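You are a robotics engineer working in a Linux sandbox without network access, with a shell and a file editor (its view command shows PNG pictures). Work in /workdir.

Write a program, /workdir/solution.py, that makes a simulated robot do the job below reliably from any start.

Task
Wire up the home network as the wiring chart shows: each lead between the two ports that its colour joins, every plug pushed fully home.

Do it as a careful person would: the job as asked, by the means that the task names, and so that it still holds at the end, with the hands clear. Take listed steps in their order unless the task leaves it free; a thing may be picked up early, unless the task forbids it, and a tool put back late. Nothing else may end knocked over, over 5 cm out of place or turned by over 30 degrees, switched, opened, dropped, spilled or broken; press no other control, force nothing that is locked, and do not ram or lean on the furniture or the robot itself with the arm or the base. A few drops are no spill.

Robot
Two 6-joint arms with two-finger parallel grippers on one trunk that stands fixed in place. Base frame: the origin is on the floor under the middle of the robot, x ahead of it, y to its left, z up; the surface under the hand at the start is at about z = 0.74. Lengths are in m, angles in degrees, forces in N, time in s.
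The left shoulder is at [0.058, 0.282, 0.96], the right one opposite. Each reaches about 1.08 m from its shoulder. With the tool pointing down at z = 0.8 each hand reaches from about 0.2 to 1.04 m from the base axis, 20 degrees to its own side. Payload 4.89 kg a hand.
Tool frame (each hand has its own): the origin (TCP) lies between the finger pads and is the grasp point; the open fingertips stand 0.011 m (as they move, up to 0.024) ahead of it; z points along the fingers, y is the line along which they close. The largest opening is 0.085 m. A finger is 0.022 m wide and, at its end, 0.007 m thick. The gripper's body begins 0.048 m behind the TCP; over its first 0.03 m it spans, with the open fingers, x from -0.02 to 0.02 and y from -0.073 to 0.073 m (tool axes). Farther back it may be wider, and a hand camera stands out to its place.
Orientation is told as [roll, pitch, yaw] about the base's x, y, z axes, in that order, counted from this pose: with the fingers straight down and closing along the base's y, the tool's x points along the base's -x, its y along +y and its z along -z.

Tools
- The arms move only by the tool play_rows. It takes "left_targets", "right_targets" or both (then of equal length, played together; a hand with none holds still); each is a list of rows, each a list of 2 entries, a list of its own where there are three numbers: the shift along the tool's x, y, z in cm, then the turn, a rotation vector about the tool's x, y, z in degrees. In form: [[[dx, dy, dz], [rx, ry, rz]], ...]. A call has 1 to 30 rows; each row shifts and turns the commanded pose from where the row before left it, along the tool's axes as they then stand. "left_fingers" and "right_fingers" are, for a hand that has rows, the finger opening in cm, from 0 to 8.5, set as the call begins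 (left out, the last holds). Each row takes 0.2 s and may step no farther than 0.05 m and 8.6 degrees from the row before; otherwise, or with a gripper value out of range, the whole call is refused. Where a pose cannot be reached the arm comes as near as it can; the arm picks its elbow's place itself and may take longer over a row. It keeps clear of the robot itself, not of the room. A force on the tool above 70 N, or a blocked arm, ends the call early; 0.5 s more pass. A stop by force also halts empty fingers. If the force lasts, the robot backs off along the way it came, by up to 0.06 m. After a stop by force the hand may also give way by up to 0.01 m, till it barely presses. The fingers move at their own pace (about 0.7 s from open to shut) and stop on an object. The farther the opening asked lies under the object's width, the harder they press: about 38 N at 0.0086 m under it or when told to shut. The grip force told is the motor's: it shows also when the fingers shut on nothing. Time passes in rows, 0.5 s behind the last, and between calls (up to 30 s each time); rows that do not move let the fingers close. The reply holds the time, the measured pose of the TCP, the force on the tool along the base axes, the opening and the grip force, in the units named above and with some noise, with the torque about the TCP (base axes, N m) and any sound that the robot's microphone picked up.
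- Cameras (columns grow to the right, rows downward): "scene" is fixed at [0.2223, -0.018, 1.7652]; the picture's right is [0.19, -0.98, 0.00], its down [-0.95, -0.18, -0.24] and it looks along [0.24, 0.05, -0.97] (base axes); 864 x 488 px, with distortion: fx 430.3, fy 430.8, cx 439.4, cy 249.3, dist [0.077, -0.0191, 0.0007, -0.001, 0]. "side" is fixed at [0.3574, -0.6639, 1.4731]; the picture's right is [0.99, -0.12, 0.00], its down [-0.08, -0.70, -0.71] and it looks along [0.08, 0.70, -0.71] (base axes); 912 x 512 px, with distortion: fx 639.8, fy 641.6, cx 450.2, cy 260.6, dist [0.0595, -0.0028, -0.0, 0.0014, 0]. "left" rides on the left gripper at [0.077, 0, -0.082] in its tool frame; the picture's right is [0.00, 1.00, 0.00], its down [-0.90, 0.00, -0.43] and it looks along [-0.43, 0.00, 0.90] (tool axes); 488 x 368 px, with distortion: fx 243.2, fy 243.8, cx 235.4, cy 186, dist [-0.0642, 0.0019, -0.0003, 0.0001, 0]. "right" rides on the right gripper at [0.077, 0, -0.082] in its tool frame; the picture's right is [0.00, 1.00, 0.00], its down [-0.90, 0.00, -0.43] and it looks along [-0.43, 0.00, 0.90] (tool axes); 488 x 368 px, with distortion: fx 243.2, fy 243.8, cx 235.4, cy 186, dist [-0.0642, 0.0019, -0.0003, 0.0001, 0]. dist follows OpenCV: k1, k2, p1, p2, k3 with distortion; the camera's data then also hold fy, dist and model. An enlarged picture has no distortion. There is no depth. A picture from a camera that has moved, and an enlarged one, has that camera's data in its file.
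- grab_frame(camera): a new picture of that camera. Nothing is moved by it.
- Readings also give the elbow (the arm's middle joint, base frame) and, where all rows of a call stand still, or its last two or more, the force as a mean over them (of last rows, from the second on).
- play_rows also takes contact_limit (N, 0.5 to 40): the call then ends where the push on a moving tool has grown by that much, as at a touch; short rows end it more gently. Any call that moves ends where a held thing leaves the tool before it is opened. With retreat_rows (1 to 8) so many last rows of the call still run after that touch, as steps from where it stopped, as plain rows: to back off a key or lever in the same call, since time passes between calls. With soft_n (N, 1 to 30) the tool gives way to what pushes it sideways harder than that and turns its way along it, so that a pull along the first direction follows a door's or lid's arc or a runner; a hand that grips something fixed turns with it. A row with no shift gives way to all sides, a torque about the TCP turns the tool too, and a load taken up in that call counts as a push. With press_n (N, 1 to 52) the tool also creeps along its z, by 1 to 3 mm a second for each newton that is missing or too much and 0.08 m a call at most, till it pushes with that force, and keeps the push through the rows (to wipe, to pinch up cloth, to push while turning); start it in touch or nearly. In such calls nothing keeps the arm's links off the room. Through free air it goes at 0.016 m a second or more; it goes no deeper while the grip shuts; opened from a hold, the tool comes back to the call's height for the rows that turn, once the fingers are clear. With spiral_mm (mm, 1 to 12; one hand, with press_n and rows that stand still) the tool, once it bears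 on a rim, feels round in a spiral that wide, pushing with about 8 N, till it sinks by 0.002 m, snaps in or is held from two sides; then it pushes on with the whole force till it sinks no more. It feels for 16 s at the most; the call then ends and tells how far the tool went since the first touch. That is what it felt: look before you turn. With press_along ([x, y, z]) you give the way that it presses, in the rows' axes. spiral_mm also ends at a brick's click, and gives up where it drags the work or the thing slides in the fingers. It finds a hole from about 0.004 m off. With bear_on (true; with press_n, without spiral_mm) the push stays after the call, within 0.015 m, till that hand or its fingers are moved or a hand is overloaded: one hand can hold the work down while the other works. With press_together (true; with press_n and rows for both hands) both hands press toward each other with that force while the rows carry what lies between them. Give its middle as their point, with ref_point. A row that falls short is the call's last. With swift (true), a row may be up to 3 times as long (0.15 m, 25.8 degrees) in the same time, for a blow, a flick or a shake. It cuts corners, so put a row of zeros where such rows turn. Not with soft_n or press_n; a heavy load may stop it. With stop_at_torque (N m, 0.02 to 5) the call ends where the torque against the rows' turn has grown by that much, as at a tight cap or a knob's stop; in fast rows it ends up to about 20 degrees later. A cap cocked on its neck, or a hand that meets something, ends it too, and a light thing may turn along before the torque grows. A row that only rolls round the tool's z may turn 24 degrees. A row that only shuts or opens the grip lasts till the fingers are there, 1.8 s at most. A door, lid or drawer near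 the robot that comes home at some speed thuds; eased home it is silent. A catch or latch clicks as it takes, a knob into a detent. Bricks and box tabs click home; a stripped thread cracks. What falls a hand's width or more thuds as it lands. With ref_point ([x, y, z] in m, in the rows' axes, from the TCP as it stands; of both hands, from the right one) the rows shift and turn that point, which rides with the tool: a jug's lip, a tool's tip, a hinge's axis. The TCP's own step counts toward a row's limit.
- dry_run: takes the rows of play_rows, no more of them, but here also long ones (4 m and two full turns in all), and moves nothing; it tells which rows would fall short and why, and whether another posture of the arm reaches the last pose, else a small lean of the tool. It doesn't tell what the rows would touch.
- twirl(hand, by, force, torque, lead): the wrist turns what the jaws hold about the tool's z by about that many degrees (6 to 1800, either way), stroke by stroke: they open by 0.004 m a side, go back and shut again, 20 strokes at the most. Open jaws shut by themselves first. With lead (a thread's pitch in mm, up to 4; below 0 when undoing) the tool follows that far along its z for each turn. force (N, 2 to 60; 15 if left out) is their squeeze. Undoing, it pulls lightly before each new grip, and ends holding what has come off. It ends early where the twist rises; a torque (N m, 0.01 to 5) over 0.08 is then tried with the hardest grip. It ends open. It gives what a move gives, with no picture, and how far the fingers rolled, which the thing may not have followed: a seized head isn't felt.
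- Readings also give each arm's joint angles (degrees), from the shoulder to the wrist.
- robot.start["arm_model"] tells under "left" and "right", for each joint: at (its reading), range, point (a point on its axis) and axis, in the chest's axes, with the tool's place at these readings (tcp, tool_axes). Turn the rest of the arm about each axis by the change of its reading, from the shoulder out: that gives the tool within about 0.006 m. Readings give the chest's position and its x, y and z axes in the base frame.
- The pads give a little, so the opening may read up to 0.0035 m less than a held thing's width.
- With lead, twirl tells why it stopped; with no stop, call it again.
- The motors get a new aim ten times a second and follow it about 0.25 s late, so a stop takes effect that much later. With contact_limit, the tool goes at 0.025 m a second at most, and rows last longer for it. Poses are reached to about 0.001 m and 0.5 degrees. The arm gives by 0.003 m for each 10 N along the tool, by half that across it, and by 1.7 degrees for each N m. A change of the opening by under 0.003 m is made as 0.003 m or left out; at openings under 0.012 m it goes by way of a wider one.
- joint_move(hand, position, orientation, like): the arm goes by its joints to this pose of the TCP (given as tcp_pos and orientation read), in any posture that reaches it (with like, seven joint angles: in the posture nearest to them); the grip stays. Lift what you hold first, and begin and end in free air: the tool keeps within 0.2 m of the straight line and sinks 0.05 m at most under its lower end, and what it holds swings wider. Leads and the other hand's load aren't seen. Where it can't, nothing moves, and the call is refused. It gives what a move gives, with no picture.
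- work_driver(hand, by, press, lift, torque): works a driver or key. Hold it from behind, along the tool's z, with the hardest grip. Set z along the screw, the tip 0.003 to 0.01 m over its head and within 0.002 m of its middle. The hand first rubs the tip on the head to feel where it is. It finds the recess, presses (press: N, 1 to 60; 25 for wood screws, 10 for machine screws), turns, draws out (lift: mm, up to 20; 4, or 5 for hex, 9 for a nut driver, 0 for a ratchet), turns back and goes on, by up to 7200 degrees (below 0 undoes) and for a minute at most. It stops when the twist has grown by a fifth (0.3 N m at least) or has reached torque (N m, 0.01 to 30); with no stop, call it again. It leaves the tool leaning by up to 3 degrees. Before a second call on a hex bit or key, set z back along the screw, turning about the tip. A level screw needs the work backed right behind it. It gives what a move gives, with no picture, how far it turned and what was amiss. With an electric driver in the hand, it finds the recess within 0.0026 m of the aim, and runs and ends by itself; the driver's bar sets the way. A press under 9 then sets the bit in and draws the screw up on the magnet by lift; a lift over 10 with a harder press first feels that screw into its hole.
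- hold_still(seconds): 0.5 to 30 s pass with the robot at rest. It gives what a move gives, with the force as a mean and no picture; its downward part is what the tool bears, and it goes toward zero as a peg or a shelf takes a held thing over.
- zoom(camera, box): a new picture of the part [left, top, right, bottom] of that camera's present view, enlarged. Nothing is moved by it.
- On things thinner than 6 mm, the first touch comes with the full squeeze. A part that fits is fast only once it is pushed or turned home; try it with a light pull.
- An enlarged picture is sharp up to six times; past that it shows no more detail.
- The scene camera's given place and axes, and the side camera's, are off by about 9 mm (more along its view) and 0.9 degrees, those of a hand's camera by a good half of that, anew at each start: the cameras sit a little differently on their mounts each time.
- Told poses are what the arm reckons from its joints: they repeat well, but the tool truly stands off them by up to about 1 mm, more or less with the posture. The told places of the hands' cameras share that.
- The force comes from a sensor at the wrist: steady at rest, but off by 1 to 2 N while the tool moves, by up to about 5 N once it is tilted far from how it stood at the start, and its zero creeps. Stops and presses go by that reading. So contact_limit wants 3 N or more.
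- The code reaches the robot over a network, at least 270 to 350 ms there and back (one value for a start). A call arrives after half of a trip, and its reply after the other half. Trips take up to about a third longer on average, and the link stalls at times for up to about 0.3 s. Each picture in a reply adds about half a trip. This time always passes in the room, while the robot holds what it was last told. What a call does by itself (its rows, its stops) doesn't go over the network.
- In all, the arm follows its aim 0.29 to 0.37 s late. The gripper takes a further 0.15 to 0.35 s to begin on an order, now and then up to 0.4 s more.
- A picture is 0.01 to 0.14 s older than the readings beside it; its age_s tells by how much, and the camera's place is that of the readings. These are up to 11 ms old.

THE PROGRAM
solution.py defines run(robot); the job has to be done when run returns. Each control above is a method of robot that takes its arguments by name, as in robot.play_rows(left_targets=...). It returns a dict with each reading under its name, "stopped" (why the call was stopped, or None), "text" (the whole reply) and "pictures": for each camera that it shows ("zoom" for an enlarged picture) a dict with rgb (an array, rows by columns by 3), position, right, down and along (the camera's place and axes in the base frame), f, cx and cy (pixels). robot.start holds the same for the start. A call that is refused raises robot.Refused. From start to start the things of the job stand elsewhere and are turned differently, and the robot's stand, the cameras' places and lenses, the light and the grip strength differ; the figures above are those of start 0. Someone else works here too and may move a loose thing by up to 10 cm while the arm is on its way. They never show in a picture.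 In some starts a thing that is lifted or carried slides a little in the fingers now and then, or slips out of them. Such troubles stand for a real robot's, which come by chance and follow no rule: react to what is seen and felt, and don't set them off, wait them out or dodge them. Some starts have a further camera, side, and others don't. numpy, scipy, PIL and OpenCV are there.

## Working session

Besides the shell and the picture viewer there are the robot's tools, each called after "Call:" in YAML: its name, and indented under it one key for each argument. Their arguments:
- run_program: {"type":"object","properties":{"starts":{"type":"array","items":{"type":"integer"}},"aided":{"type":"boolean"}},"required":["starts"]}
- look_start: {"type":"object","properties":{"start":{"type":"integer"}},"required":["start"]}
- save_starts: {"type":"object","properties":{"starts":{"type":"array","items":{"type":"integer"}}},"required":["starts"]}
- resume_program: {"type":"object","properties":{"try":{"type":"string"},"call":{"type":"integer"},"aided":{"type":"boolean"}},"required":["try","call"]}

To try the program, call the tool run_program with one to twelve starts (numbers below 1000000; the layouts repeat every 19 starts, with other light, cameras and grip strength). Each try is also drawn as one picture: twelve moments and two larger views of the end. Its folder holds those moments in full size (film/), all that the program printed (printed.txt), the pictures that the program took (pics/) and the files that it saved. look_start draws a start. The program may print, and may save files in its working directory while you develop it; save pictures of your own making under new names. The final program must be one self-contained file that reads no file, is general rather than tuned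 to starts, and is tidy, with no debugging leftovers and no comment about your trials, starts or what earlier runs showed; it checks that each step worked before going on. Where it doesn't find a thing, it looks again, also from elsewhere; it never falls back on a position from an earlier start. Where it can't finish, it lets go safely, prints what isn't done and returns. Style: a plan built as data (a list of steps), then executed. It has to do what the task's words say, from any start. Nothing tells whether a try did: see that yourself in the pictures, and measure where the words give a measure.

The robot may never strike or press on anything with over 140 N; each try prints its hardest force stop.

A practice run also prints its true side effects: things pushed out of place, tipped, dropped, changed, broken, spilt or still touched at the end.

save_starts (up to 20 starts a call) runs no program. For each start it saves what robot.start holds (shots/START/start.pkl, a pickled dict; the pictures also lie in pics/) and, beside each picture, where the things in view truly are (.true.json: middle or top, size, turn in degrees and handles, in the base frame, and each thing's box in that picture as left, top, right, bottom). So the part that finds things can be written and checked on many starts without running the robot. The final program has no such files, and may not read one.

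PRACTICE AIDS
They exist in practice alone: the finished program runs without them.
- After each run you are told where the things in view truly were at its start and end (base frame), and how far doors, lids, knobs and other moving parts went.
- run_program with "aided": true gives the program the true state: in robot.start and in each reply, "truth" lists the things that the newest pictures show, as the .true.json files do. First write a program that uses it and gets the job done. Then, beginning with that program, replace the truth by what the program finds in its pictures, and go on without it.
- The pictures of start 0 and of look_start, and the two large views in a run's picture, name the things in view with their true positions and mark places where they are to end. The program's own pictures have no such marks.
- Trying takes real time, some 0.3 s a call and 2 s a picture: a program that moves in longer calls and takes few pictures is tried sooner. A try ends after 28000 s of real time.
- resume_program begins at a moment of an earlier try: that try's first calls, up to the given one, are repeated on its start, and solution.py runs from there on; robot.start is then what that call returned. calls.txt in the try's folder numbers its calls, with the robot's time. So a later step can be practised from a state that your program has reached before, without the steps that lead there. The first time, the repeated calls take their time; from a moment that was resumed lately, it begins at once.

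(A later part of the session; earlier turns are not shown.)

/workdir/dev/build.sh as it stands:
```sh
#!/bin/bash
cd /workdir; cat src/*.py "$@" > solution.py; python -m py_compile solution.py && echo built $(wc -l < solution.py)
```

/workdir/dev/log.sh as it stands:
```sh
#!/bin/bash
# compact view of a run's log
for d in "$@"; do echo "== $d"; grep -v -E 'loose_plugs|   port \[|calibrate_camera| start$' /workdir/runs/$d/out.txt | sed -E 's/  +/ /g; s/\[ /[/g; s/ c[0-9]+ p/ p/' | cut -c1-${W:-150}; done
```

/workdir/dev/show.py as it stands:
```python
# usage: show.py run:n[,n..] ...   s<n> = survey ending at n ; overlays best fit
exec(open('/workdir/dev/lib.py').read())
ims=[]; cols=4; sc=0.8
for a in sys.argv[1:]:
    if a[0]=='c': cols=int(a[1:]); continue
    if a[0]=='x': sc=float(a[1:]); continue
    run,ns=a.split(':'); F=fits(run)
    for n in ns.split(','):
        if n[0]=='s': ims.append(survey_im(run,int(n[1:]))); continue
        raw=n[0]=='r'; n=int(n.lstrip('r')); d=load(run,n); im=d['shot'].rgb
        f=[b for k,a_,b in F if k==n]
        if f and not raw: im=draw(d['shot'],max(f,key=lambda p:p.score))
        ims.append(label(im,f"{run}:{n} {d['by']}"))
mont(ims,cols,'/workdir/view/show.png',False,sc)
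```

View /workdir/view/show.png

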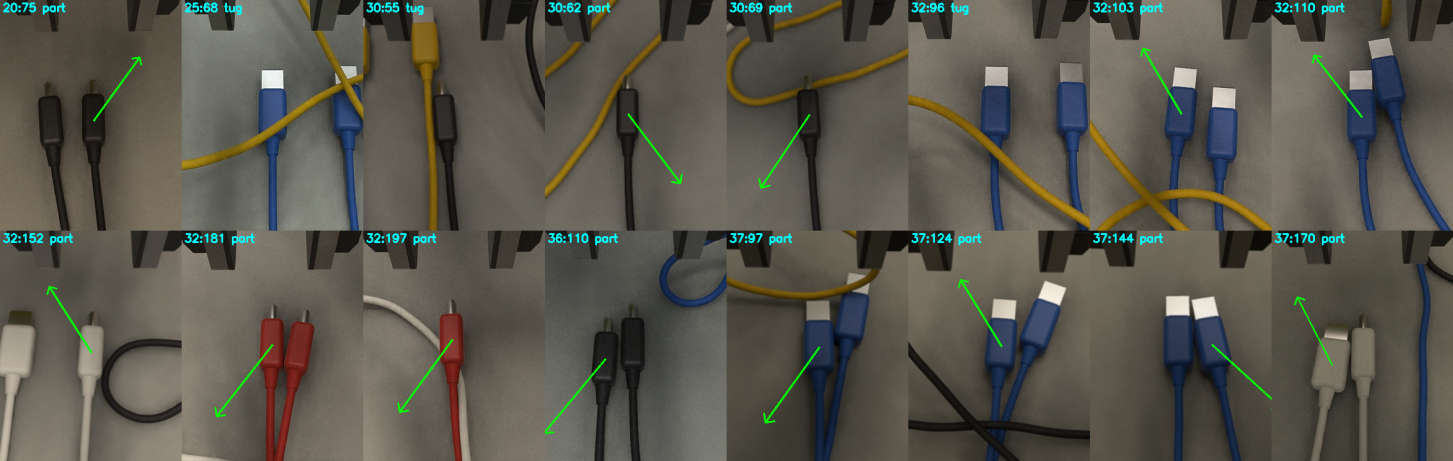

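```bash
cd /workdir && dev/build.sh dev/hooks.py
```

```text
built 1603
```

Call:
run_program:
  starts: [18,21,22,24,26,28,29,33,51,55,39,49]
  aided: false

```text
start 18: the program ran to its end; ended at 1218 s after 519 calls; force stops 0; side effects: none; picture: runs/017_start18/film.png
truly, at the start (base frame, m): black lead middle [0.468, 0.174, 0.744]; black plug middle [0.376, 0.282, 0.746], turned 32.0 degrees; black plug middle [0.41, 0.303, 0.746], turned 32.0 degrees; red lead middle [0.234, -0.029, 0.742]; red plug middle [0.259, -0.167, 0.746], turned -162.0 degrees; red plug middle [0.298, -0.156, 0.746], turned -160.0 degrees; white lead middle [0.286, 0.107, 0.742]; white plug middle [0.291, 0.248, 0.745], turned -11.0 degrees; white plug middle [0.33, 0.24, 0.746], turned -11.0 degrees; blue lead middle [0.474, 0.026, 0.742]; blue plug middle [0.442, -0.114, 0.746], turned 175.0 degrees; blue plug middle [0.482, -0.118, 0.746], turned 175.0 degrees; yellow lead middle [0.53, 0.124, 0.745]; yellow plug middle [0.499, 0.252, 0.746], turned 23.0 degrees; yellow plug middle [0.535, 0.269, 0.746], turned 24.0 degrees; wiring chart middle [0.791, 0.071, 0.948], turned -89.0 degrees
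truly, at the end (base frame, m): black lead middle [0.422, 0.253, 0.76]; black plug middle [0.545, 0.2, 0.786], turned -90.0 degrees; black plug middle [0.545, 0.327, 0.786], turned -89.0 degrees; red lead middle [0.416, 0.092, 0.764]; red plug middle [0.544, 0.155, 0.785], turned -90.0 degrees; red plug middle [0.545, 0.035, 0.786], turned -90.0 degrees; white lead middle [0.458, -0.037, 0.775]; white plug middle [0.544, 0.11, 0.786], turned -88.0 degrees; white plug middle [0.545, -0.17, 0.786], turned -91.0 degrees; blue lead middle [0.449, 0.137, 0.766]; blue plug middle [0.546, 0.283, 0.786], turned -90.0 degrees; blue plug middle [0.546, -0.008, 0.786], turned -90.0 degrees; yellow lead middle [0.486, -0.082, 0.771]; yellow plug middle [0.546, -0.052, 0.786], turned -90.0 degrees; yellow plug middle [0.546, -0.212, 0.786], turned -90.0 degrees
All five leads are wired as the chart shows.

start 21: the program ran to its end; ended at 1378 s after 565 calls; force stops 1, the hardest at 70 N; side effects: none; picture: runs/017_start21/film.png
truly, at the start (base frame, m): black lead middle [0.441, 0.008, 0.743]; black plug middle [0.463, 0.148, 0.746], turned -14.0 degrees; black plug middle [0.501, 0.135, 0.746], turned -12.0 degrees; red lead middle [0.361, -0.192, 0.741]; red plug middle [0.387, -0.331, 0.746], turned -161.0 degrees; red plug middle [0.425, -0.318, 0.746], turned -161.0 degrees; white lead middle [0.433, 0.103, 0.744]; white plug middle [0.447, 0.242, 0.745], turned -14.0 degrees; white plug middle [0.486, 0.232, 0.746], turned -14.0 degrees; blue lead middle [0.492, -0.051, 0.743]; blue plug middle [0.507, -0.192, 0.746], turned -167.0 degrees; blue plug middle [0.547, -0.185, 0.746], turned -166.0 degrees; yellow lead middle [0.645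, 0.037, 0.742]; yellow plug middle [0.623, 0.178, 0.746], turned 1.0 degrees; yellow plug middle [0.663, 0.179, 0.746], turned 1.0 degrees; spacer middle [0.448, -0.391, 0.746], turned 90.0 degrees
truly, at the end (base frame, m): black lead middle [0.569, 0.125, 0.761]; black plug middle [0.695, 0.227, 0.786], turned -90.0 degrees; black plug middle [0.694, 0.1, 0.786], turned -90.0 degrees; red lead middle [0.566, -0.008, 0.764]; red plug middle [0.695, 0.055, 0.786], turned -90.0 degrees; red plug middle [0.695, -0.065, 0.786], turned -90.0 degrees; white lead middle [0.626, -0.139, 0.771]; white plug middle [0.694, 0.009, 0.786], turned -89.0 degrees; white plug middle [0.694, -0.27, 0.786], turned -90.0 degrees; blue lead middle [0.603, 0.038, 0.766]; blue plug middle [0.696, 0.183, 0.786], turned -89.0 degrees; blue plug middle [0.696, -0.108, 0.786], turned -91.0 degrees; yellow lead middle [0.588, -0.207, 0.765]; yellow plug middle [0.696, -0.152, 0.786], turned -89.0 degrees; yellow plug middle [0.696, -0.312, 0.786], turned -90.0 degrees
connect white, battery USB: the fingers came down on something
connect white, battery USB: the fingers came down on something
All five leads are wired as the chart shows.

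start 22: the program ran to its end; ended at 2601 s after 1101 calls; force stops 0; side effects: none; picture: runs/017_start22/film.png
truly, at the start (base frame, m): black lead middle [0.341, 0.124, 0.744]; black plug middle [0.378, 0.26, 0.746], turned -24.0 degrees; black plug middle [0.415, 0.246, 0.746], turned -25.0 degrees; red lead middle [0.403, 0.007, 0.743]; red plug middle [0.312, -0.104, 0.746], turned 146.0 degrees; red plug middle [0.35, -0.121, 0.746], turned 156.0 degrees; white lead middle [0.369, 0.198, 0.742]; white plug middle [0.271, 0.3, 0.745], turned 35.0 degrees; white plug middle [0.304, 0.323, 0.746], turned 35.0 degrees; blue lead middle [0.393, 0.024, 0.745]; blue plug middle [0.409, -0.123, 0.747], turned -166.0 degrees; blue plug middle [0.446, -0.103, 0.746], turned -171.0 degrees; yellow lead middle [0.525, 0.163, 0.742]; yellow plug middle [0.477, 0.293, 0.746], turned 21.0 degrees; yellow plug middle [0.515, 0.307, 0.746], turned 21.0 degrees; wiring chart middle [0.79, 0.064, 0.948], turned -91.0 degrees
truly, at the end (base frame, m): black lead middle [0.342, 0.124, 0.744]; black plug middle [0.378, 0.26, 0.747], turned -24.0 degrees; black plug middle [0.415, 0.246, 0.746], turned -25.0 degrees; red lead middle [0.403, 0.007, 0.743]; red plug middle [0.312, -0.104, 0.746], turned 146.0 degrees; red plug middle [0.35, -0.121, 0.746], turned 156.0 degrees; white lead middle [0.369, 0.198, 0.742]; white plug middle [0.271, 0.3, 0.745], turned 35.0 degrees; white plug middle [0.304, 0.323, 0.746], turned 35.0 degrees; blue lead middle [0.393, 0.024, 0.745]; blue plug middle [0.409, -0.124, 0.747], turned -166.0 degrees; blue plug middle [0.446, -0.103, 0.746], turned -171.0 degrees; yellow lead middle [0.524, 0.167, 0.742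]; yellow plug middle [0.478, 0.303, 0.746], turned 19.0 degrees; yellow plug middle [0.515, 0.307, 0.746], turned 21.0 degrees; spacer middle [0.298, -0.291, 0.746], turned 90.0 degrees
m POWER: the fingers came down on something
connect black, modem POWER: the cable is not where it seemed to lie
connect black, modem POWER: the fingers came down on something
connect black, modem POWER: the fingers came down on something
clear_ports blue: no loose plug where one seemed to lie
clear_ports blue: the fingertips did not meet the plug
clear_ports blue: the fingertips did not meet the plug
clear_ports blue: the fingertips did not meet the plug
clear_ports blue: the fingertips did not meet the plug
clear_ports blue: the fingertips did not meet the plug
connect blue, router WAN: the fingers came down on something
connect blue, router WAN: the fingers came down on something
connect blue, router WAN: the cable is not where it seemed to lie
connect blue, router WAN: the fingers came down on something
connect blue, router WAN: the fingers came down on something
connect blue, router WAN: the cable is not where it seemed to lie
connect blue, router WAN: the fingers came down on something
connect blue, router WAN: the fingers came down on something
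connect blue, modem LAN: the fingers came down on something
connect blue, modem LAN: the fingers came down on something
connect blue, modem LAN: the cable is not where it seemed to lie
connect blue, modem LAN: the fingers came down on something
connect blue, modem LAN: the fingers came down on something
connect blue, modem LAN: the cable is not where it seemed to lie
connect blue, modem LAN: the fingers came down on something
connect blue, modem LAN: the fingers came down on something
connect red, router POWER: the fingers came down on something
connect red, router POWER: the fingers came down on something
connect red, router POWER: the fingers came down on something
connect red, router POWER: the fingers came down on something
connect red, router POWER: the fingers came down on something
connect red, router POWER: the cable is not where it seemed to lie
connect red, router POWER: the fingers came down on something
connect red, router POWER: the fingers came down on something
connect red, battery 9 V: the fingers came down on something
connect red, battery 9 V: the fingers came down on something
connect red, battery 9 V: the fingers came down on something
connect red, battery 9 V: the fingers came down on something
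connect red, battery 9 V: the fingers came down on something
connect red, battery 9 V: the fingers came down on something
connect red, battery 9 V: the fingers came down on something
dev time limit

start 24: the program ran to its end; ended at 1155 s after 495 calls; force stops 0; side effects: none; picture: runs/017_start24/film.png
truly, at the start (base frame, m): black lead middle [0.509, 0.088, 0.744]; black plug middle [0.414, 0.193, 0.746], turned 33.0 degrees; black plug middle [0.448, 0.216, 0.746], turned 33.0 degrees; red lead middle [0.233, -0.155, 0.727]; red plug middle [0.288, -0.283, 0.746], turned -148.0 degrees; red plug middle [0.322, -0.261, 0.746], turned -147.0 degrees; white lead middle [0.441, 0.149, 0.743]; white plug middle [0.347, 0.255, 0.745], turned 32.0 degrees; white plug middle [0.381, 0.276, 0.746], turned 32.0 degrees; blue lead middle [0.457, -0.044, 0.742]; blue plug middle [0.406, -0.179, 0.746], turned 167.0 degrees; blue plug middle [0.446, -0.186, 0.746], turned 167.0 degrees; yellow lead middle [0.562, 0.045, 0.744]; yellow plug middle [0.509, 0.175, 0.746], turned 17.0 degrees; yellow plug middle [0.548, 0.187, 0.746], turned 17.0 degrees; wiring chart middle [0.843, 0.016, 0.948], turned -91.0 degrees
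truly, at the end (base frame, m): black lead middle [0.46, 0.209, 0.759]; black plug middle [0.595, 0.277, 0.786], turned -89.0 degrees; black plug middle [0.595, 0.15, 0.786], turned -90.0 degrees; red lead middle [0.466, 0.039, 0.768]; red plug middle [0.595, 0.105, 0.786], turned -90.0 degrees; red plug middle [0.595, -0.015, 0.786], turned -90.0 degrees; white lead middle [0.525, -0.05, 0.775]; white plug middle [0.594, 0.06, 0.786], turned -91.0 degrees; white plug middle [0.595, -0.22, 0.786], turned -91.0 degrees; blue lead middle [0.524, 0.067, 0.772]; blue plug middle [0.596, 0.233, 0.786], turned -89.0 degrees; blue plug middle [0.596, -0.058, 0.786], turned -90.0 degrees; yellow lead middle [0.521, -0.189, 0.764]; yellow plug middle [0.596, -0.102, 0.786], turned -90.0 degrees; yellow plug middle [0.596, -0.262, 0.786], turned -90.0 degrees
All five leads are wired as the chart shows.

start 26: the program ran to its end; ended at 1128 s after 485 calls; force stops 0; side effects: none; picture: runs/017_start26/film.png
truly, at the start (base frame, m): black lead middle [0.417, 0.106, 0.743]; black plug middle [0.434, 0.245, 0.746], turned -10.0 degrees; black plug middle [0.473, 0.236, 0.746], turned -11.0 degrees; red lead middle [0.315, -0.107, 0.742]; red plug middle [0.326, -0.248, 0.746], turned -167.0 degrees; red plug middle [0.365, -0.239, 0.746], turned -167.0 degrees; white lead middle [0.442, 0.073, 0.744]; white plug middle [0.349, 0.186, 0.745], turned 23.0 degrees; white plug middle [0.399, 0.203, 0.746], turned 39.0 degrees; blue lead middle [0.513, -0.153, 0.742]; blue plug middle [0.41, -0.254, 0.746], turned 143.0 degrees; blue plug middle [0.443, -0.277, 0.746], turned 143.0 degrees; yellow lead middle [0.577, 0.053, 0.742]; yellow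 plug middle [0.542, 0.189, 0.746], turned 5.0 degrees; yellow plug middle [0.582, 0.198, 0.746], turned 5.0 degrees; wiring chart middle [0.841, 0.014, 0.948], turned -90.0 degrees
truly, at the end (base frame, m): black lead middle [0.517, 0.141, 0.773]; black plug middle [0.595, 0.15, 0.786], turned -90.0 degrees; black plug middle [0.595, 0.277, 0.786], turned -88.0 degrees; red lead middle [0.465, 0.042, 0.767]; red plug middle [0.595, 0.105, 0.786], turned -90.0 degrees; red plug middle [0.595, -0.015, 0.786], turned -90.0 degrees; white lead middle [0.532, -0.05, 0.78]; white plug middle [0.594, 0.06, 0.786], turned -89.0 degrees; white plug middle [0.594, -0.22, 0.786], turned -92.0 degrees; blue lead middle [0.523, 0.065, 0.761]; blue plug middle [0.596, 0.233, 0.786], turned -89.0 degrees; blue plug middle [0.596, -0.058, 0.786], turned -91.0 degrees; yellow lead middle [0.511, -0.142, 0.77]; yellow plug middle [0.596, -0.102, 0.786], turned -90.0 degrees; yellow plug middle [0.596, -0.262, 0.786], turned -91.0 degrees
All five leads are wired as the chart shows.

start 28: the program ran to its end; ended at 1288 s after 543 calls; force stops 0; side effects: none; picture: runs/017_start28/film.png
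truly, at the start (base frame, m): black lead middle [0.499, 0.079, 0.742]; black plug middle [0.418, 0.195, 0.746], turned 27.0 degrees; black plug middle [0.454, 0.213, 0.746], turned 27.0 degrees; red lead middle [0.468, -0.078, 0.743]; red plug middle [0.444, -0.217, 0.746], turned 178.0 degrees; red plug middle [0.484, -0.219, 0.746], turned 179.0 degrees; white lead middle [0.374, -0.009, 0.742]; white plug middle [0.297, 0.11, 0.745], turned 25.0 degrees; white plug middle [0.333, 0.127, 0.746], turned 25.0 degrees; blue lead middle [0.445, -0.161, 0.767]; blue plug middle [0.461, -0.293, 0.746], turned -165.0 degrees; blue plug middle [0.5, -0.283, 0.746], turned -166.0 degrees; yellow lead middle [0.596, 0.089, 0.788]; yellow plug middle [0.531, 0.192, 0.746], turned 23.0 degrees; yellow plug middle [0.568, 0.207, 0.746], turned 23.0 degrees; folded red t-shirt middle [0.444, 0.461, 0.792], turned -90.0 degrees
truly, at the end (base frame, m): black lead middle [0.47, 0.155, 0.762]; black plug middle [0.595, 0.1, 0.786], turned -90.0 degrees; black plug middle [0.595, 0.227, 0.786], turned -90.0 degrees; red lead middle [0.476, 0.01, 0.76]; red plug middle [0.595, -0.065, 0.786], turned -91.0 degrees; red plug middle [0.595, 0.055, 0.786], turned -89.0 degrees; white lead middle [0.476, -0.128, 0.766]; white plug middle [0.594, 0.01, 0.787], turned -90.0 degrees; white plug middle [0.595, -0.27, 0.786], turned -91.0 degrees; blue lead middle [0.499, 0.035, 0.782]; blue plug middle [0.596, 0.183, 0.786], turned -90.0 degrees; blue plug middle [0.596, -0.108, 0.786], turned -91.0 degrees; yellow lead middle [0.588, -0.21, 0.778]; yellow plug middle [0.597, -0.152, 0.786], turned -90.0 degrees; yellow plug middle [0.597, -0.312, 0.786], turned -90.0 degrees
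connect red, battery 9 V: the fingers came down on something
All five leads are wired as the chart shows.

start 29: the program ran to its end; ended at 1406 s after 570 calls; force stops 0; side effects: none; picture: runs/017_start29/film.png
truly, at the start (base frame, m): black lead middle [0.494, 0.185, 0.744]; black plug middle [0.449, 0.318, 0.746], turned 12.0 degrees; black plug middle [0.487, 0.327, 0.746], turned 10.0 degrees; red lead middle [0.35, -0.012, 0.742]; red plug middle [0.38, -0.15, 0.746], turned -160.0 degrees; red plug middle [0.418, -0.136, 0.746], turned -160.0 degrees; white lead middle [0.431, 0.223, 0.742]; white plug middle [0.345, 0.338, 0.745], turned 31.0 degrees; white plug middle [0.377, 0.351, 0.746], turned 27.0 degrees; blue lead middle [0.608, -0.015, 0.742]; blue plug middle [0.577, -0.16, 0.746], turned 178.0 degrees; blue plug middle [0.617, -0.152, 0.746], turned 169.0 degrees; yellow lead middle [0.603, 0.12, 0.744]; yellow plug middle [0.589, 0.26, 0.746], turned -5.0 degrees; yellow plug middle [0.629, 0.263, 0.746], turned -2.0 degrees; folded red t-shirt middle [0.494, 0.561, 0.792], turned -90.0 degrees
truly, at the end (base frame, m): black lead middle [0.518, 0.264, 0.762]; black plug middle [0.645, 0.2, 0.786], turned -90.0 degrees; black plug middle [0.645, 0.327, 0.786], turned -90.0 degrees; red lead middle [0.516, 0.091, 0.763]; red plug middle [0.645, 0.155, 0.786], turned -90.0 degrees; red plug middle [0.645, 0.035, 0.786], turned -90.0 degrees; white lead middle [0.569, -0.039, 0.767]; white plug middle [0.644, 0.11, 0.786], turned -89.0 degrees; white plug middle [0.645, -0.17, 0.786], turned -90.0 degrees; blue lead middle [0.597, 0.096, 0.762]; blue plug middle [0.646, 0.283, 0.786], turned -90.0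 degrees; blue plug middle [0.646, -0.008, 0.786], turned -90.0 degrees; yellow lead middle [0.527, -0.126, 0.762]; yellow plug middle [0.646, -0.052, 0.786], turned -89.0 degrees; yellow plug middle [0.646, -0.212, 0.786], turned -90.0 degrees
connect blue, router WAN: the fingers came down on something
connect blue, modem LAN: the fingers came down on something
All five leads are wired as the chart shows.

start 33: the program ran to its end; ended at 1148 s after 484 calls; force stops 0; side effects: none; picture: runs/017_start33/film.png
truly, at the start (base frame, m): black lead middle [0.481, 0.092, 0.742]; black plug middle [0.472, 0.233, 0.746], turned -5.0 degrees; black plug middle [0.512, 0.23, 0.746], turned -5.0 degrees; red lead middle [0.442, -0.108, 0.742]; red plug middle [0.339, -0.204, 0.746], turned 142.0 degrees; red plug middle [0.37, -0.229, 0.746], turned 142.0 degrees; white lead middle [0.351, 0.065, 0.742]; white plug middle [0.41, 0.193, 0.745], turned -33.0 degrees; white plug middle [0.444, 0.172, 0.746], turned -33.0 degrees; blue lead middle [0.603, -0.198, 0.742]; blue plug middle [0.531, -0.316, 0.746], turned 147.0 degrees; blue plug middle [0.564, -0.337, 0.746], turned 147.0 degrees; yellow lead middle [0.63, 0.015, 0.742]; yellow plug middle [0.602, 0.145, 0.746], turned 21.0 degrees; yellow plug middle [0.64, 0.16, 0.746], turned 21.0 degrees; main board middle [0.573, -0.475, 0.769], turned -90.0 degrees
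truly, at the end (base frame, m): black lead middle [0.517, 0.166, 0.762]; black plug middle [0.645, 0.1, 0.786], turned -90.0 degrees; black plug middle [0.645, 0.227, 0.786], turned -89.0 degrees; red lead middle [0.519, 0.001, 0.762]; red plug middle [0.645, 0.055, 0.786], turned -89.0 degrees; red plug middle [0.645, -0.065, 0.786], turned -90.0 degrees; white lead middle [0.563, -0.136, 0.777]; white plug middle [0.644, 0.01, 0.786], turned -89.0 degrees; white plug middle [0.645, -0.27, 0.786], turned -90.0 degrees; blue lead middle [0.58, -0.014, 0.762]; blue plug middle [0.646, 0.183, 0.786], turned -90.0 degrees; blue plug middle [0.646, -0.108, 0.786], turned -90.0 degrees; yellow lead middle [0.569, -0.169, 0.769]; yellow plug middle [0.646, -0.152, 0.786], turned -89.0 degrees; yellow plug middle [0.646, -0.311, 0.786], turned -91.0 degrees
All five leads are wired as the chart shows.

start 51: the program ran to its end; ended at 1627 s after 694 calls; force stops 0; side effects: none; picture: runs/017_start51/film.png
truly, at the start (base frame, m): black lead middle [0.423, 0.074, 0.742]; black plug middle [0.362, 0.201, 0.746], turned 17.0 degrees; black plug middle [0.4, 0.213, 0.746], turned 17.0 degrees; red lead middle [0.34, -0.066, 0.743]; red plug middle [0.276, -0.191, 0.746], turned 163.0 degrees; red plug middle [0.314, -0.206, 0.746], turned 161.0 degrees; white lead middle [0.308, 0.008, 0.743]; white plug middle [0.272, 0.144, 0.745], turned 7.0 degrees; white plug middle [0.31, 0.15, 0.746], turned 6.0 degrees; blue lead middle [0.505, -0.151, 0.742]; blue plug middle [0.464, -0.282, 0.746], turned 157.0 degrees; blue plug middle [0.501, -0.297, 0.746], turned 157.0 degrees; yellow lead middle [0.529, 0.087, 0.742]; yellow plug middle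 [0.506, 0.228, 0.746], turned 1.0 degrees; yellow plug middle [0.546, 0.229, 0.746], turned 1.0 degrees; wiring chart middle [0.789, -0.041, 0.948], turned -91.0 degrees
truly, at the end (base frame, m): black lead middle [0.419, 0.157, 0.761]; black plug middle [0.545, 0.1, 0.786], turned -90.0 degrees; black plug middle [0.545, 0.227, 0.786], turned -90.0 degrees; red lead middle [0.492, -0.057, 0.762]; red plug middle [0.545, 0.055, 0.786], turned -90.0 degrees; red plug middle [0.545, -0.065, 0.786], turned -90.0 degrees; white lead middle [0.486, -0.119, 0.771]; white plug middle [0.544, 0.01, 0.786], turned -88.0 degrees; white plug middle [0.544, -0.269, 0.786], turned -93.0 degrees; blue lead middle [0.486, 0.057, 0.772]; blue plug middle [0.546, 0.183, 0.785], turned -90.0 degrees; blue plug middle [0.546, -0.107, 0.786], turned -91.0 degrees; yellow lead middle [0.441, -0.2, 0.763]; yellow plug middle [0.546, -0.152, 0.786], turned -89.0 degrees; yellow plug middle [0.546, -0.311, 0.786], turned 89.0 degrees
connect white, battery USB: the fingers came down on something
connect white, battery USB: the fingers came down on something
All five leads are wired as the chart shows.

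start 55: the program ran to its end; ended at 1454 s after 598 calls; force stops 0; side effects: none; picture: runs/017_start55/film.png
truly, at the start (base frame, m): black lead middle [0.477, 0.193, 0.744]; black plug middle [0.402, 0.312, 0.746], turned 21.0 degrees; black plug middle [0.44, 0.33, 0.746], turned 26.0 degrees; red lead middle [0.322, -0.035, 0.742]; red plug middle [0.3, -0.174, 0.746], turned 179.0 degrees; red plug middle [0.34, -0.175, 0.746], turned 179.0 degrees; white lead middle [0.252, 0.217, 0.739]; white plug middle [0.299, 0.35, 0.745], turned -28.0 degrees; white plug middle [0.334, 0.332, 0.746], turned -28.0 degrees; blue lead middle [0.561, 0.028, 0.742]; blue plug middle [0.513, -0.107, 0.746], turned 169.0 degrees; blue plug middle [0.552, -0.115, 0.746], turned 169.0 degrees; yellow lead middle [0.5, 0.228, 0.743]; yellow plug middle [0.555, 0.359, 0.746], turned -30.0 degrees; yellow plug middle [0.59, 0.339, 0.746], turned -31.0 degrees; main board middle [0.523, -0.375, 0.769], turned -90.0 degrees
truly, at the end (base frame, m): black lead middle [0.557, 0.166, 0.778]; black plug middle [0.594, 0.199, 0.786], turned -87.0 degrees; black plug middle [0.595, 0.326, 0.786], turned -88.0 degrees; red lead middle [0.466, 0.09, 0.764]; red plug middle [0.595, 0.155, 0.786], turned -89.0 degrees; red plug middle [0.594, 0.035, 0.786], turned -90.0 degrees; white lead middle [0.515, -0.035, 0.769]; white plug middle [0.594, 0.11, 0.786], turned -89.0 degrees; white plug middle [0.595, -0.17, 0.786], turned -90.0 degrees; blue lead middle [0.529, 0.138, 0.769]; blue plug middle [0.596, -0.008, 0.786], turned -91.0 degrees; blue plug middle [0.596, 0.283, 0.786], turned -89.0 degrees; yellow lead middle [0.544, -0.051, 0.776];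 yellow plug middle [0.596, -0.211, 0.786], turned -92.0 degrees; yellow plug middle [0.596, -0.052, 0.786], turned -91.0 degrees
connect black, modem POWER: the fingers came down on something
connect black, modem POWER: the fingers came down on something
All five leads are wired as the chart shows.

start 39: the program ran to its end; ended at 1265 s after 522 calls; force stops 0; side effects: none; picture: runs/017_start39/film.png
truly, at the start (base frame, m): black lead middle [0.48, 0.158, 0.743]; black plug middle [0.463, 0.298, 0.746], turned 4.0 degrees; black plug middle [0.504, 0.297, 0.746], turned -2.0 degrees; red lead middle [0.312, -0.026, 0.742]; red plug middle [0.339, -0.165, 0.746], turned -161.0 degrees; red plug middle [0.377, -0.151, 0.746], turned -161.0 degrees; white lead middle [0.353, 0.173, 0.742]; white plug middle [0.382, 0.311, 0.745], turned -20.0 degrees; white plug middle [0.419, 0.298, 0.746], turned -20.0 degrees; blue lead middle [0.494, -0.092, 0.742]; blue plug middle [0.49, -0.235, 0.746], turned -173.0 degrees; blue plug middle [0.529, -0.23, 0.746], turned -173.0 degrees; yellow lead middle [0.53, 0.161, 0.744]; yellow plug middle [0.606, 0.284, 0.746], turned -37.0 degrees; yellow plug middle [0.639, 0.251, 0.746], turned -43.0 degrees; wiring chart middle [0.893, 0.019, 0.948], turned -91.0 degrees
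truly, at the end (base frame, m): black lead middle [0.606, 0.124, 0.774]; black plug middle [0.645, 0.15, 0.786], turned -89.0 degrees; black plug middle [0.645, 0.277, 0.786], turned -91.0 degrees; red lead middle [0.516, 0.042, 0.765]; red plug middle [0.645, 0.105, 0.786], turned -90.0 degrees; red plug middle [0.645, -0.015, 0.786], turned -91.0 degrees; white lead middle [0.562, -0.087, 0.775]; white plug middle [0.644, 0.059, 0.786], turned -88.0 degrees; white plug middle [0.645, -0.22, 0.786], turned -91.0 degrees; blue lead middle [0.551, 0.086, 0.763]; blue plug middle [0.646, 0.233, 0.786], turned -90.0 degrees; blue plug middle [0.646, -0.058, 0.786], turned -91.0 degrees; yellow lead middle [0.594, -0.096, 0.775]; yellow plug middle [0.646, -0.102, 0.786], turned -91.0 degrees; yellow plug middle [0.646, -0.262, 0.786], turned 88.0 degrees
All five leads are wired as the chart shows.

start 49: the program ran to its end; ended at 1310 s after 550 calls; force stops 0; side effects: none; picture: runs/017_start49/film.png
truly, at the start (base frame, m): black lead middle [0.57, 0.132, 0.742]; black plug middle [0.574, 0.273, 0.746], turned -10.0 degrees; black plug middle [0.613, 0.266, 0.746], turned -10.0 degrees; red lead middle [0.432, -0.071, 0.742]; red plug middle [0.38, -0.203, 0.746], turned 167.0 degrees; red plug middle [0.419, -0.212, 0.746], turned 167.0 degrees; white lead middle [0.367, 0.208, 0.742]; white plug middle [0.354, 0.349, 0.745], turned -3.0 degrees; white plug middle [0.394, 0.347, 0.746], turned -3.0 degrees; blue lead middle [0.63, -0.079, 0.742]; blue plug middle [0.601, -0.209, 0.746], turned 158.0 degrees; blue plug middle [0.638, -0.224, 0.746], turned 158.0 degrees; yellow lead middle [0.461, 0.225, 0.742]; yellow plug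 middle [0.505, 0.361, 0.746], turned -26.0 degrees; yellow plug middle [0.541, 0.344, 0.746], turned -26.0 degrees; main board middle [0.573, -0.375, 0.769], turned -90.0 degrees
truly, at the end (base frame, m): black lead middle [0.583, 0.2, 0.76]; black plug middle [0.645, 0.2, 0.786], turned -90.0 degrees; black plug middle [0.645, 0.327, 0.786], turned -89.0 degrees; red lead middle [0.516, 0.09, 0.763]; red plug middle [0.645, 0.155, 0.786], turned -89.0 degrees; red plug middle [0.645, 0.035, 0.786], turned -90.0 degrees; white lead middle [0.568, -0.038, 0.769]; white plug middle [0.644, 0.11, 0.786], turned -89.0 degrees; white plug middle [0.645, -0.17, 0.787], turned -90.0 degrees; blue lead middle [0.568, 0.135, 0.769]; blue plug middle [0.646, -0.008, 0.786], turned -91.0 degrees; blue plug middle [0.646, 0.283, 0.786], turned -90.0 degrees; yellow lead middle [0.524, -0.128, 0.758]; yellow plug middle [0.646, -0.212, 0.786], turned -90.0 degrees; yellow plug middle [0.646, -0.052, 0.786], turned -90.0 degrees
All five leads are wired as the chart shows.
```

```bash
cd /workdir; grep calibrate runs/017_start*/out.txt | sed -E 's/  +/ /g; s/runs.017_//; s/.out.txt//' | cut -c1-150; W=170 dev/log.sh 017_start22 | head -50
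```

```text
start18:[ 58 c28 p11] calibrate_camera right -> None [0.5562 0.0599 0.7398] 0.02 [1.0611 1.0153 0.9237]
start18:[ 102 c51 p20] calibrate_camera left -> None [0.5584 0.0586 0.7409] -0.04 [1.0029 1.0202 0.9769]
start21:[ 58 c28 p11] calibrate_camera right -> None [ 0.7077 -0.0409 0.7403] 0.01 [1.0169 1.0271 0.9559]
start21:[ 104 c51 p20] calibrate_camera left -> None [ 0.7073 -0.04 0.7407] -0.02 [0.9971 1.0315 0.9713]
start22:[ 56 c28 p11] calibrate_camera right -> None [0.5575 0.0617 0.74 ] 0.00 [1.0083 1.0333 0.9583]
start22:[ 100 c51 p20] calibrate_camera left -> None [0.5574 0.0591 0.7142] 0.03 [1.0414 1.0138 0.9448]
start24:[ 57 c28 p11] calibrate_camera right -> None [0.6081 0.0089 0.7394] 0.01 [1.066 1.0279 0.9061]
start24:[ 100 c51 p20] calibrate_camera left -> None [0.6085 0.0093 0.7409] -0.06 [1.0557 1.0293 0.915 ]
start26:[ 54 c28 p11] calibrate_camera right -> None [0.608 0.0095 0.7394] -0.02 [1.0072 1.0289 0.9639]
start26:[ 98 c51 p20] calibrate_camera left -> None [0.6072 0.0111 0.7391] -0.01 [1.0749 1.0163 0.9088]
start28:[ 57 c28 p11] calibrate_camera right -> None [ 0.6075 -0.0408 0.7399] 0.03 [0.987 1.0181 0.9948]
start28:[ 103 c51 p20] calibrate_camera left -> None [ 0.6077 -0.0399 0.74 ] -0.04 [0.9924 1.0227 0.9848]
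start29:[ 58 c28 p11] calibrate_camera right -> None [0.6572 0.0601 0.74 ] 0.04 [0.9859 1.0071 1.0071]
start29:[ 105 c51 p20] calibrate_camera left -> None [0.6565 0.0594 0.7396] 0.01 [1.0059 1.0147 0.9794]
start33:[ 58 c28 p11] calibrate_camera right -> None [ 0.6565 -0.0391 0.7398] 0.17 [1.0588 1.0294 0.9118]
start33:[ 104 c51 p20] calibrate_camera left -> None [ 0.6584 -0.0393 0.7398] 0.06 [1.0797 1.022 0.8984]
start39:[ 59 c28 p11] calibrate_camera right -> None [0.6564 0.008 0.7391] -0.08 [1.1238 1.0286 0.8476]
start39:[ 102 c51 p20] calibrate_camera left -> None [0.6578 0.0095 0.7404] -0.03 [1.0909 1.013 0.8961]
start49:[ 58 c28 p11] calibrate_camera right -> None [0.6562 0.0594 0.7396] 0.02 [1.061 1.0244 0.9146]
start49:[ 103 c51 p20] calibrate_camera left -> None [0.6583 0.0596 0.7399] 0.02 [0.9881 1.0237 0.9881]
start51:[ 54 c28 p11] calibrate_camera right -> None [ 0.5582 -0.0392 0.7408] 0.05 [1.0061 1.0335 0.9604]
start51:[ 100 c51 p20] calibrate_camera left -> None [ 0.5561 -0.0383 0.7398] 0.05 [1.0161 1.0355 0.9484]
start55:[ 56 c28 p11] calibrate_camera right -> None [0.6067 0.0602 0.74 ] 0.05 [0.9889 1.0139 0.9972]
start55:[ 100 c51 p20] calibrate_camera left -> None [0.6077 0.0616 0.7389] 0.04 [0.9974 1.0132 0.9894]
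== 017_start22
[104 p24] wiring_plan -> ((clear_ports yellow) (connect yellow router LAN 1) (connect yellow drive LAN) (clear_ports black) (connect black battery 12 V) (connect black mo
[115 p28] next_to_clear yellow -> (None 0.0920) 
[133 p34] examine left -> <yellow lan [482. 280.5 720.7] [-0.1 -0. 111.4] s0.83> no truth
[140 p34] stop at [483. 280. 763.8] [0.3 -0.6 0.9] w 0.0252
[142 p34] pick left <yellow lan [482. 280.5 720.7] [-0.1 -0. 111.4] s0.83> SETBACK the fingers came down on something
[142 p34] PRINT connect yellow, router LAN 1: the fingers came down on something
[168 p40] examine left -> <yellow lan [481.9 280.5 720.7] [-0.1 -0. 111.3] s0.83> no truth
[174 p40] stop at [482. 278.9 763.9] [0.3 -0.8 0.5] w 0.0252
[176 p40] pick left <yellow lan [481.9 280.5 720.7] [-0.1 -0. 111.3] s0.83> SETBACK the fingers came down on something
[176 p40] PRINT connect yellow, router LAN 1: the fingers came down on something
[202 p46] examine left -> <yellow lan [482.2 280.2 720.7] [0.2 -0. 111.3] s0.83> no truth
[211 p47] tug left yellow <hold [485. 224.] away -82 len 0.058> [0.412 0.137 0.756] [0. 0. -116.211] SETBACK the cable is not where it seemed to lie
[211 p47] PRINT connect yellow, router LAN 1: the cable is not where it seemed to lie
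[233 p53] examine left -> <yellow lan [482. 278.5 724.4] [-2.3 -0.4 110.8] s0.89> no truth
[240 p53] stop at [482.4 277.5 763.8] [-0.1 -0.4 1. ] w 0.0252
[241 p53] pick left <yellow lan [482. 278.5 724.4] [-2.3 -0.4 110.8] s0.89> SETBACK the fingers came down on something
[241 p53] PRINT connect yellow, router LAN 1: the fingers came down on something
[267 p59] examine left -> <yellow lan [482.2 280.4 720.7] [-0.1 -0. 111.3] s0.83> no truth
[275 p59] stop at [483.9 279.1 763.8] [-0.2 -0.7 1. ] w 0.0252
[276 p59] pick left <yellow lan [482.2 280.4 720.7] [-0.1 -0. 111.3] s0.83> SETBACK the fingers came down on something
[276 p59] PRINT connect yellow, router LAN 1: the fingers came down on something
[302 p65] examine left -> <yellow lan [482. 280.4 720.7] [-0.1 -0. 111.3] s0.83> no truth
[311 p66] tug left yellow <hold [488. 205.] away -82 len 0.078> [0.403 0.119 0.756] [0. 0. -116.096] SETBACK the cable is not where it seemed to lie
[311 p66] PRINT connect yellow, router LAN 1: the cable is not where it seemed to lie
[332 p72] examine left -> <yellow lan [482. 280.4 720.7] [-0.2 -0. 111.3] s0.83> no truth
[339 p72] stop at [482.9 279.7 764. ] [0. 0. 1.2] w 0.0252
[340 p72] pick left <yellow lan [482. 280.4 720.7] [-0.2 -0. 111.3] s0.83> SETBACK the fingers came down on something
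[340 p72] PRINT connect yellow, router LAN 1: the fingers came down on something
[366 p78] examine left -> <yellow lan [481.8 280.4 720.7] [-0.2 -0. 111.3] s0.83> no truth
[373 p78] stop at [482.1 278.7 764. ] [-0.8 -0.9 2.3] w 0.0252
[375 p78] pick left <yellow lan [481.8 280.4 720.7] [-0.2 -0. 111.3] s0.83> SETBACK the fingers came down on something
[375 p78] PRINT connect yellow, router LAN 1: the fingers came down on something
[400 p84] examine left -> <yellow lan [481.9 280.4 720.7] [-0.4 -0. 111.3] s0.83> no truth
[408 p84] stop at [483.4 279.4 763.9] [0.2 -0.4 0.7] w 0.0252
[409 p84] pick left <yellow lan [481.9 280.4 720.7] [-0.4 -0. 111.3] s0.83> SETBACK the fingers came down on something
[409 p84] PRINT connect yellow, drive LAN: the fingers came down on something
[434 p90] examine left -> <yellow lan [481.9 280.9 720.7] [-0.4 -0. 111.3] s0.83> no truth
[442 p90] stop at [482. 279.3 763.7] [0.8 -0.6 1. ] w 0.0252
[443 p90] pick left <yellow lan [481.9 280.9 720.7] [-0.4 -0. 111.3] s0.83> SETBACK the fingers came down on something
[443 p90] PRINT connect yellow, drive LAN: the fingers came down on something
[468 p96] examine left -> <yellow lan [481.9 280.5 720.7] [0. -0. 111.3] s0.80> no truth
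[478 p97] tug left yellow <hold [484. 230.] away -82 len 0.053> [0.414 0.141 0.756] [0. 0. -115.992] SETBACK the cable is not where it seemed to lie
[478 p97] PRINT connect yellow, drive LAN: the cable is not where it seemed to lie
[499 p103] examine left -> <yellow lan [482.2 278.3 724.8] [-2.7 -0.2 110.7] s0.91> no truth
[506 p103] stop at [482.7 277. 763.8] [-0.2 -0.7 1.6] w 0.0252
[507 p103] pick left <yellow lan [482.2 278.3 724.8] [-2.7 -0.2 110.7] s0.91> SETBACK the fingers came down on something
[507 p103] PRINT connect yellow, drive LAN: the fingers came down on something
[533 p109] examine left -> <yellow lan [482. 280.6 720.7] [-0.1 -0. 111.3] s0.83> no truth
[540 p109] stop at [483. 280. 764.1] [0.4 -0.6 0.8] w 0.0255
```

```bash
cd /workdir && for s in 21 28 29 51 55; do W=150 dev/log.sh 017_start$s | grep -E -B4 'SETBACK|STOP' | grep -v -E 'PRINT|plug_in_port|next_to'; echo; done
```

```text
[605 p91] examine left -> <white barrel [461.7 262.7 746.7] [2.2 0. 65.7] s0.93> no truth
[613 p91] stop at [461.1 261. 773.9] [-0.2 0. 0.6] w 0.0221
[614 p91] pick left <white barrel [461.7 262.7 746.7] [2.2 0. 65.7] s0.93> SETBACK the fingers came down on something
[639 p97] examine left -> <white usb [435.6 257. 745.7] [1.9 0. 50.8] s0.82> no truth
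[648 p97] stop at [434.8 256.3 775.7] [0.2 -0.5 0.3] w 0.0269
[649 p97] pick left <white usb [435.6 257. 745.7] [1.9 0. 50.8] s0.82> SETBACK the fingers came down on something
--
[706 p104] tug left white <hold [380. 188.] away -131 len 0.088> [0.498 0.087 0.783] [0. 0. 109.943] -> None 
[728 p110] examine left -> <white usb [437. 214.4 745.7] [1.9 -0. 98.9] s0.84> no truth
[728 p110] moves ['part']
[739 p110] stop at [436.6 214.9 774. ] [0.3 -0.3 0.9] w 0.0
[743 p110] STOP stopped in row 10 (left hand): the force on the tool passed its limit at 70 N (the readings are from after the stop); the commanded po

[723 p106] insert left router POWER -> True 
[745 p113] examine left -> <red barrel [435.8 -151.6 746. ] [-0.2 -0. -114.9] s0.90> no truth
[752 p113] stop at [436.4 -151. 773.2] [0.3 -0.1 0.5] w 0.022
[754 p113] pick left <red barrel [435.8 -151.6 746. ] [-0.2 -0. -114.9] s0.90> SETBACK the fingers came down on something

[523 p81] examine right -> <blue lan [570.1 -154.3 746.5] [2.5 0. -109.9] s0.89> no truth
[531 p81] stop at [571.5 -154. 775.8] [0.4 -0.6 3. ] w 0.0248
[532 p81] pick right <blue lan [570.1 -154.3 746.5] [2.5 0. -109.9] s0.89> SETBACK the fingers came down on something
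--
[665 p97] cable width 0.002 z 26.2
[678 p97] tug left blue <hold [545. -75.] away 73 len 0.083> [0.532 0.013 0.782] [0. 0. -93.432] -> None 
[699 p103] examine left -> <blue lan [488.7 -103.5 746.1] [-1. 0. -101.3] s0.85> no truth
[708 p103] stop at [488.6 -101.9 773. ] [1.8 -0.3 0.5] w 0.0248
[709 p103] pick left <blue lan [488.7 -103.5 746.1] [-1. 0. -101.3] s0.85> SETBACK the fingers came down on something

[1041 p152] stop at [309.5 150.2 775.6] [0.1 -0.6 0.3] w 0.0
[1050 p152] slide left [0.309 0.15 0.776] [0. 0. 96.175] [-0.03 0.034 0. ] -> None 
[1071 p158] examine left -> <white barrel [292.1 160.1 745.8] [1.9 0. 97.1] s1.00> no truth
[1079 p158] stop at [293.3 159.4 773.7] [-0.3 -0.5 0.1] w 0.0218
[1080 p158] pick left <white barrel [292.1 160.1 745.8] [1.9 0. 97.1] s1.00> SETBACK the fingers came down on something
[1106 p164] examine left -> <white barrel [292.1 160. 745.8] [1.8 0. 97.2] s1.00> no truth
[1114 p164] stop at [293.1 158.2 773.6] [0.3 -0.7 0.8] w 0.0218
[1115 p164] pick left <white barrel [292.1 160. 745.8] [1.8 0. 97.2] s1.00> SETBACK the fingers came down on something

[749 p110] stop at [460.7 103.4 775.3] [-0.4 0.7 1.2] w 0.0
[758 p110] slide left [0.461 0.104 0.775] [0. 0. 91.37] [0.027 -0.036 0. ] -> None 
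[779 p116] examine left -> <black barrel [470.9 90.2 744.9] [-1.2 0. 92.9] s0.65> no truth
[788 p116] stop at [471.6 88.1 769.6] [-0.2 -0.3 1.8] w 0.022
[789 p116] pick left <black barrel [470.9 90.2 744.9] [-1.2 0. 92.9] s0.65> SETBACK the fingers came down on something
[814 p122] examine left -> <black barrel [470.6 89.9 744.9] [-2.5 0. 93.3] s0.63> no truth
[822 p122] stop at [471. 88.1 769.6] [-0.1 0.6 1.5] w 0.022
[823 p122] pick left <black barrel [470.6 89.9 744.9] [-2.5 0. 93.3] s0.63> SETBACK the fingers came down on something
```

```bash
cd /workdir && grep -A8 'STOP' runs/017_start21/out.txt | grep -v loose_plugs | sed -E 's/  +/ /g' | cut -c1-220; grep -h -E 'slide|moves' runs/017_start{18,21,24,26,28,29,33,39,49,51,55}/out.txt | sed -E 's/  +/ /g' | grep -c part; python dev/show.py 017/21:r91,r97,r110,r116 017/28:r113 017/29:r81,r103 017/51:r152,r158 017/55:r110,r116,r122 c4 x0.75; cp view/show.png view/a.png;  python dev/show.py 017/22:r12,r13,r14,r15,r16,r17,r18,r19 c4 x0.75
```

```text
[ 743 c311 p110] STOP stopped in row 10 (left hand): the force on the tool passed its limit at 70 N (the readings are from after the stop); the commanded pose is now the me
[ 743 c311 p110] stop at [415.4 236. 774. ] [-0.6 0.2 1.7] w 0.0
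[ 748 c312 p110] slide left [0.437 0.214 0.775] [ 0. 0. 98.904] [-0.031 0.032 0. ] -> None 
[ 769 c322 p116] examine left -> <white usb [422. 230. 745.7] [-0.4 0. 99.6] s0.82> no truth
[ 780 c325 p116] stop at [422.2 229.2 769.9] [0.3 0. 1.3] w 0.0269
[ 784 c328 p117] pick left -> <grip [ 14.19 -0. -25.26] p-1.1 roll0> w 0.0168 z 30.5 s1.00 no truth
[ 807 c332 p118] measure_grip left -> (<grip [ 13.78 0.14 -25.08] p-1.5 roll0> ) s0.70 moved [-0.4 0.1 0.2] [ 0. -0.4 -0.1] no truth
[ 807 c332 p118] port [0. 0.1 0.5]
11
```

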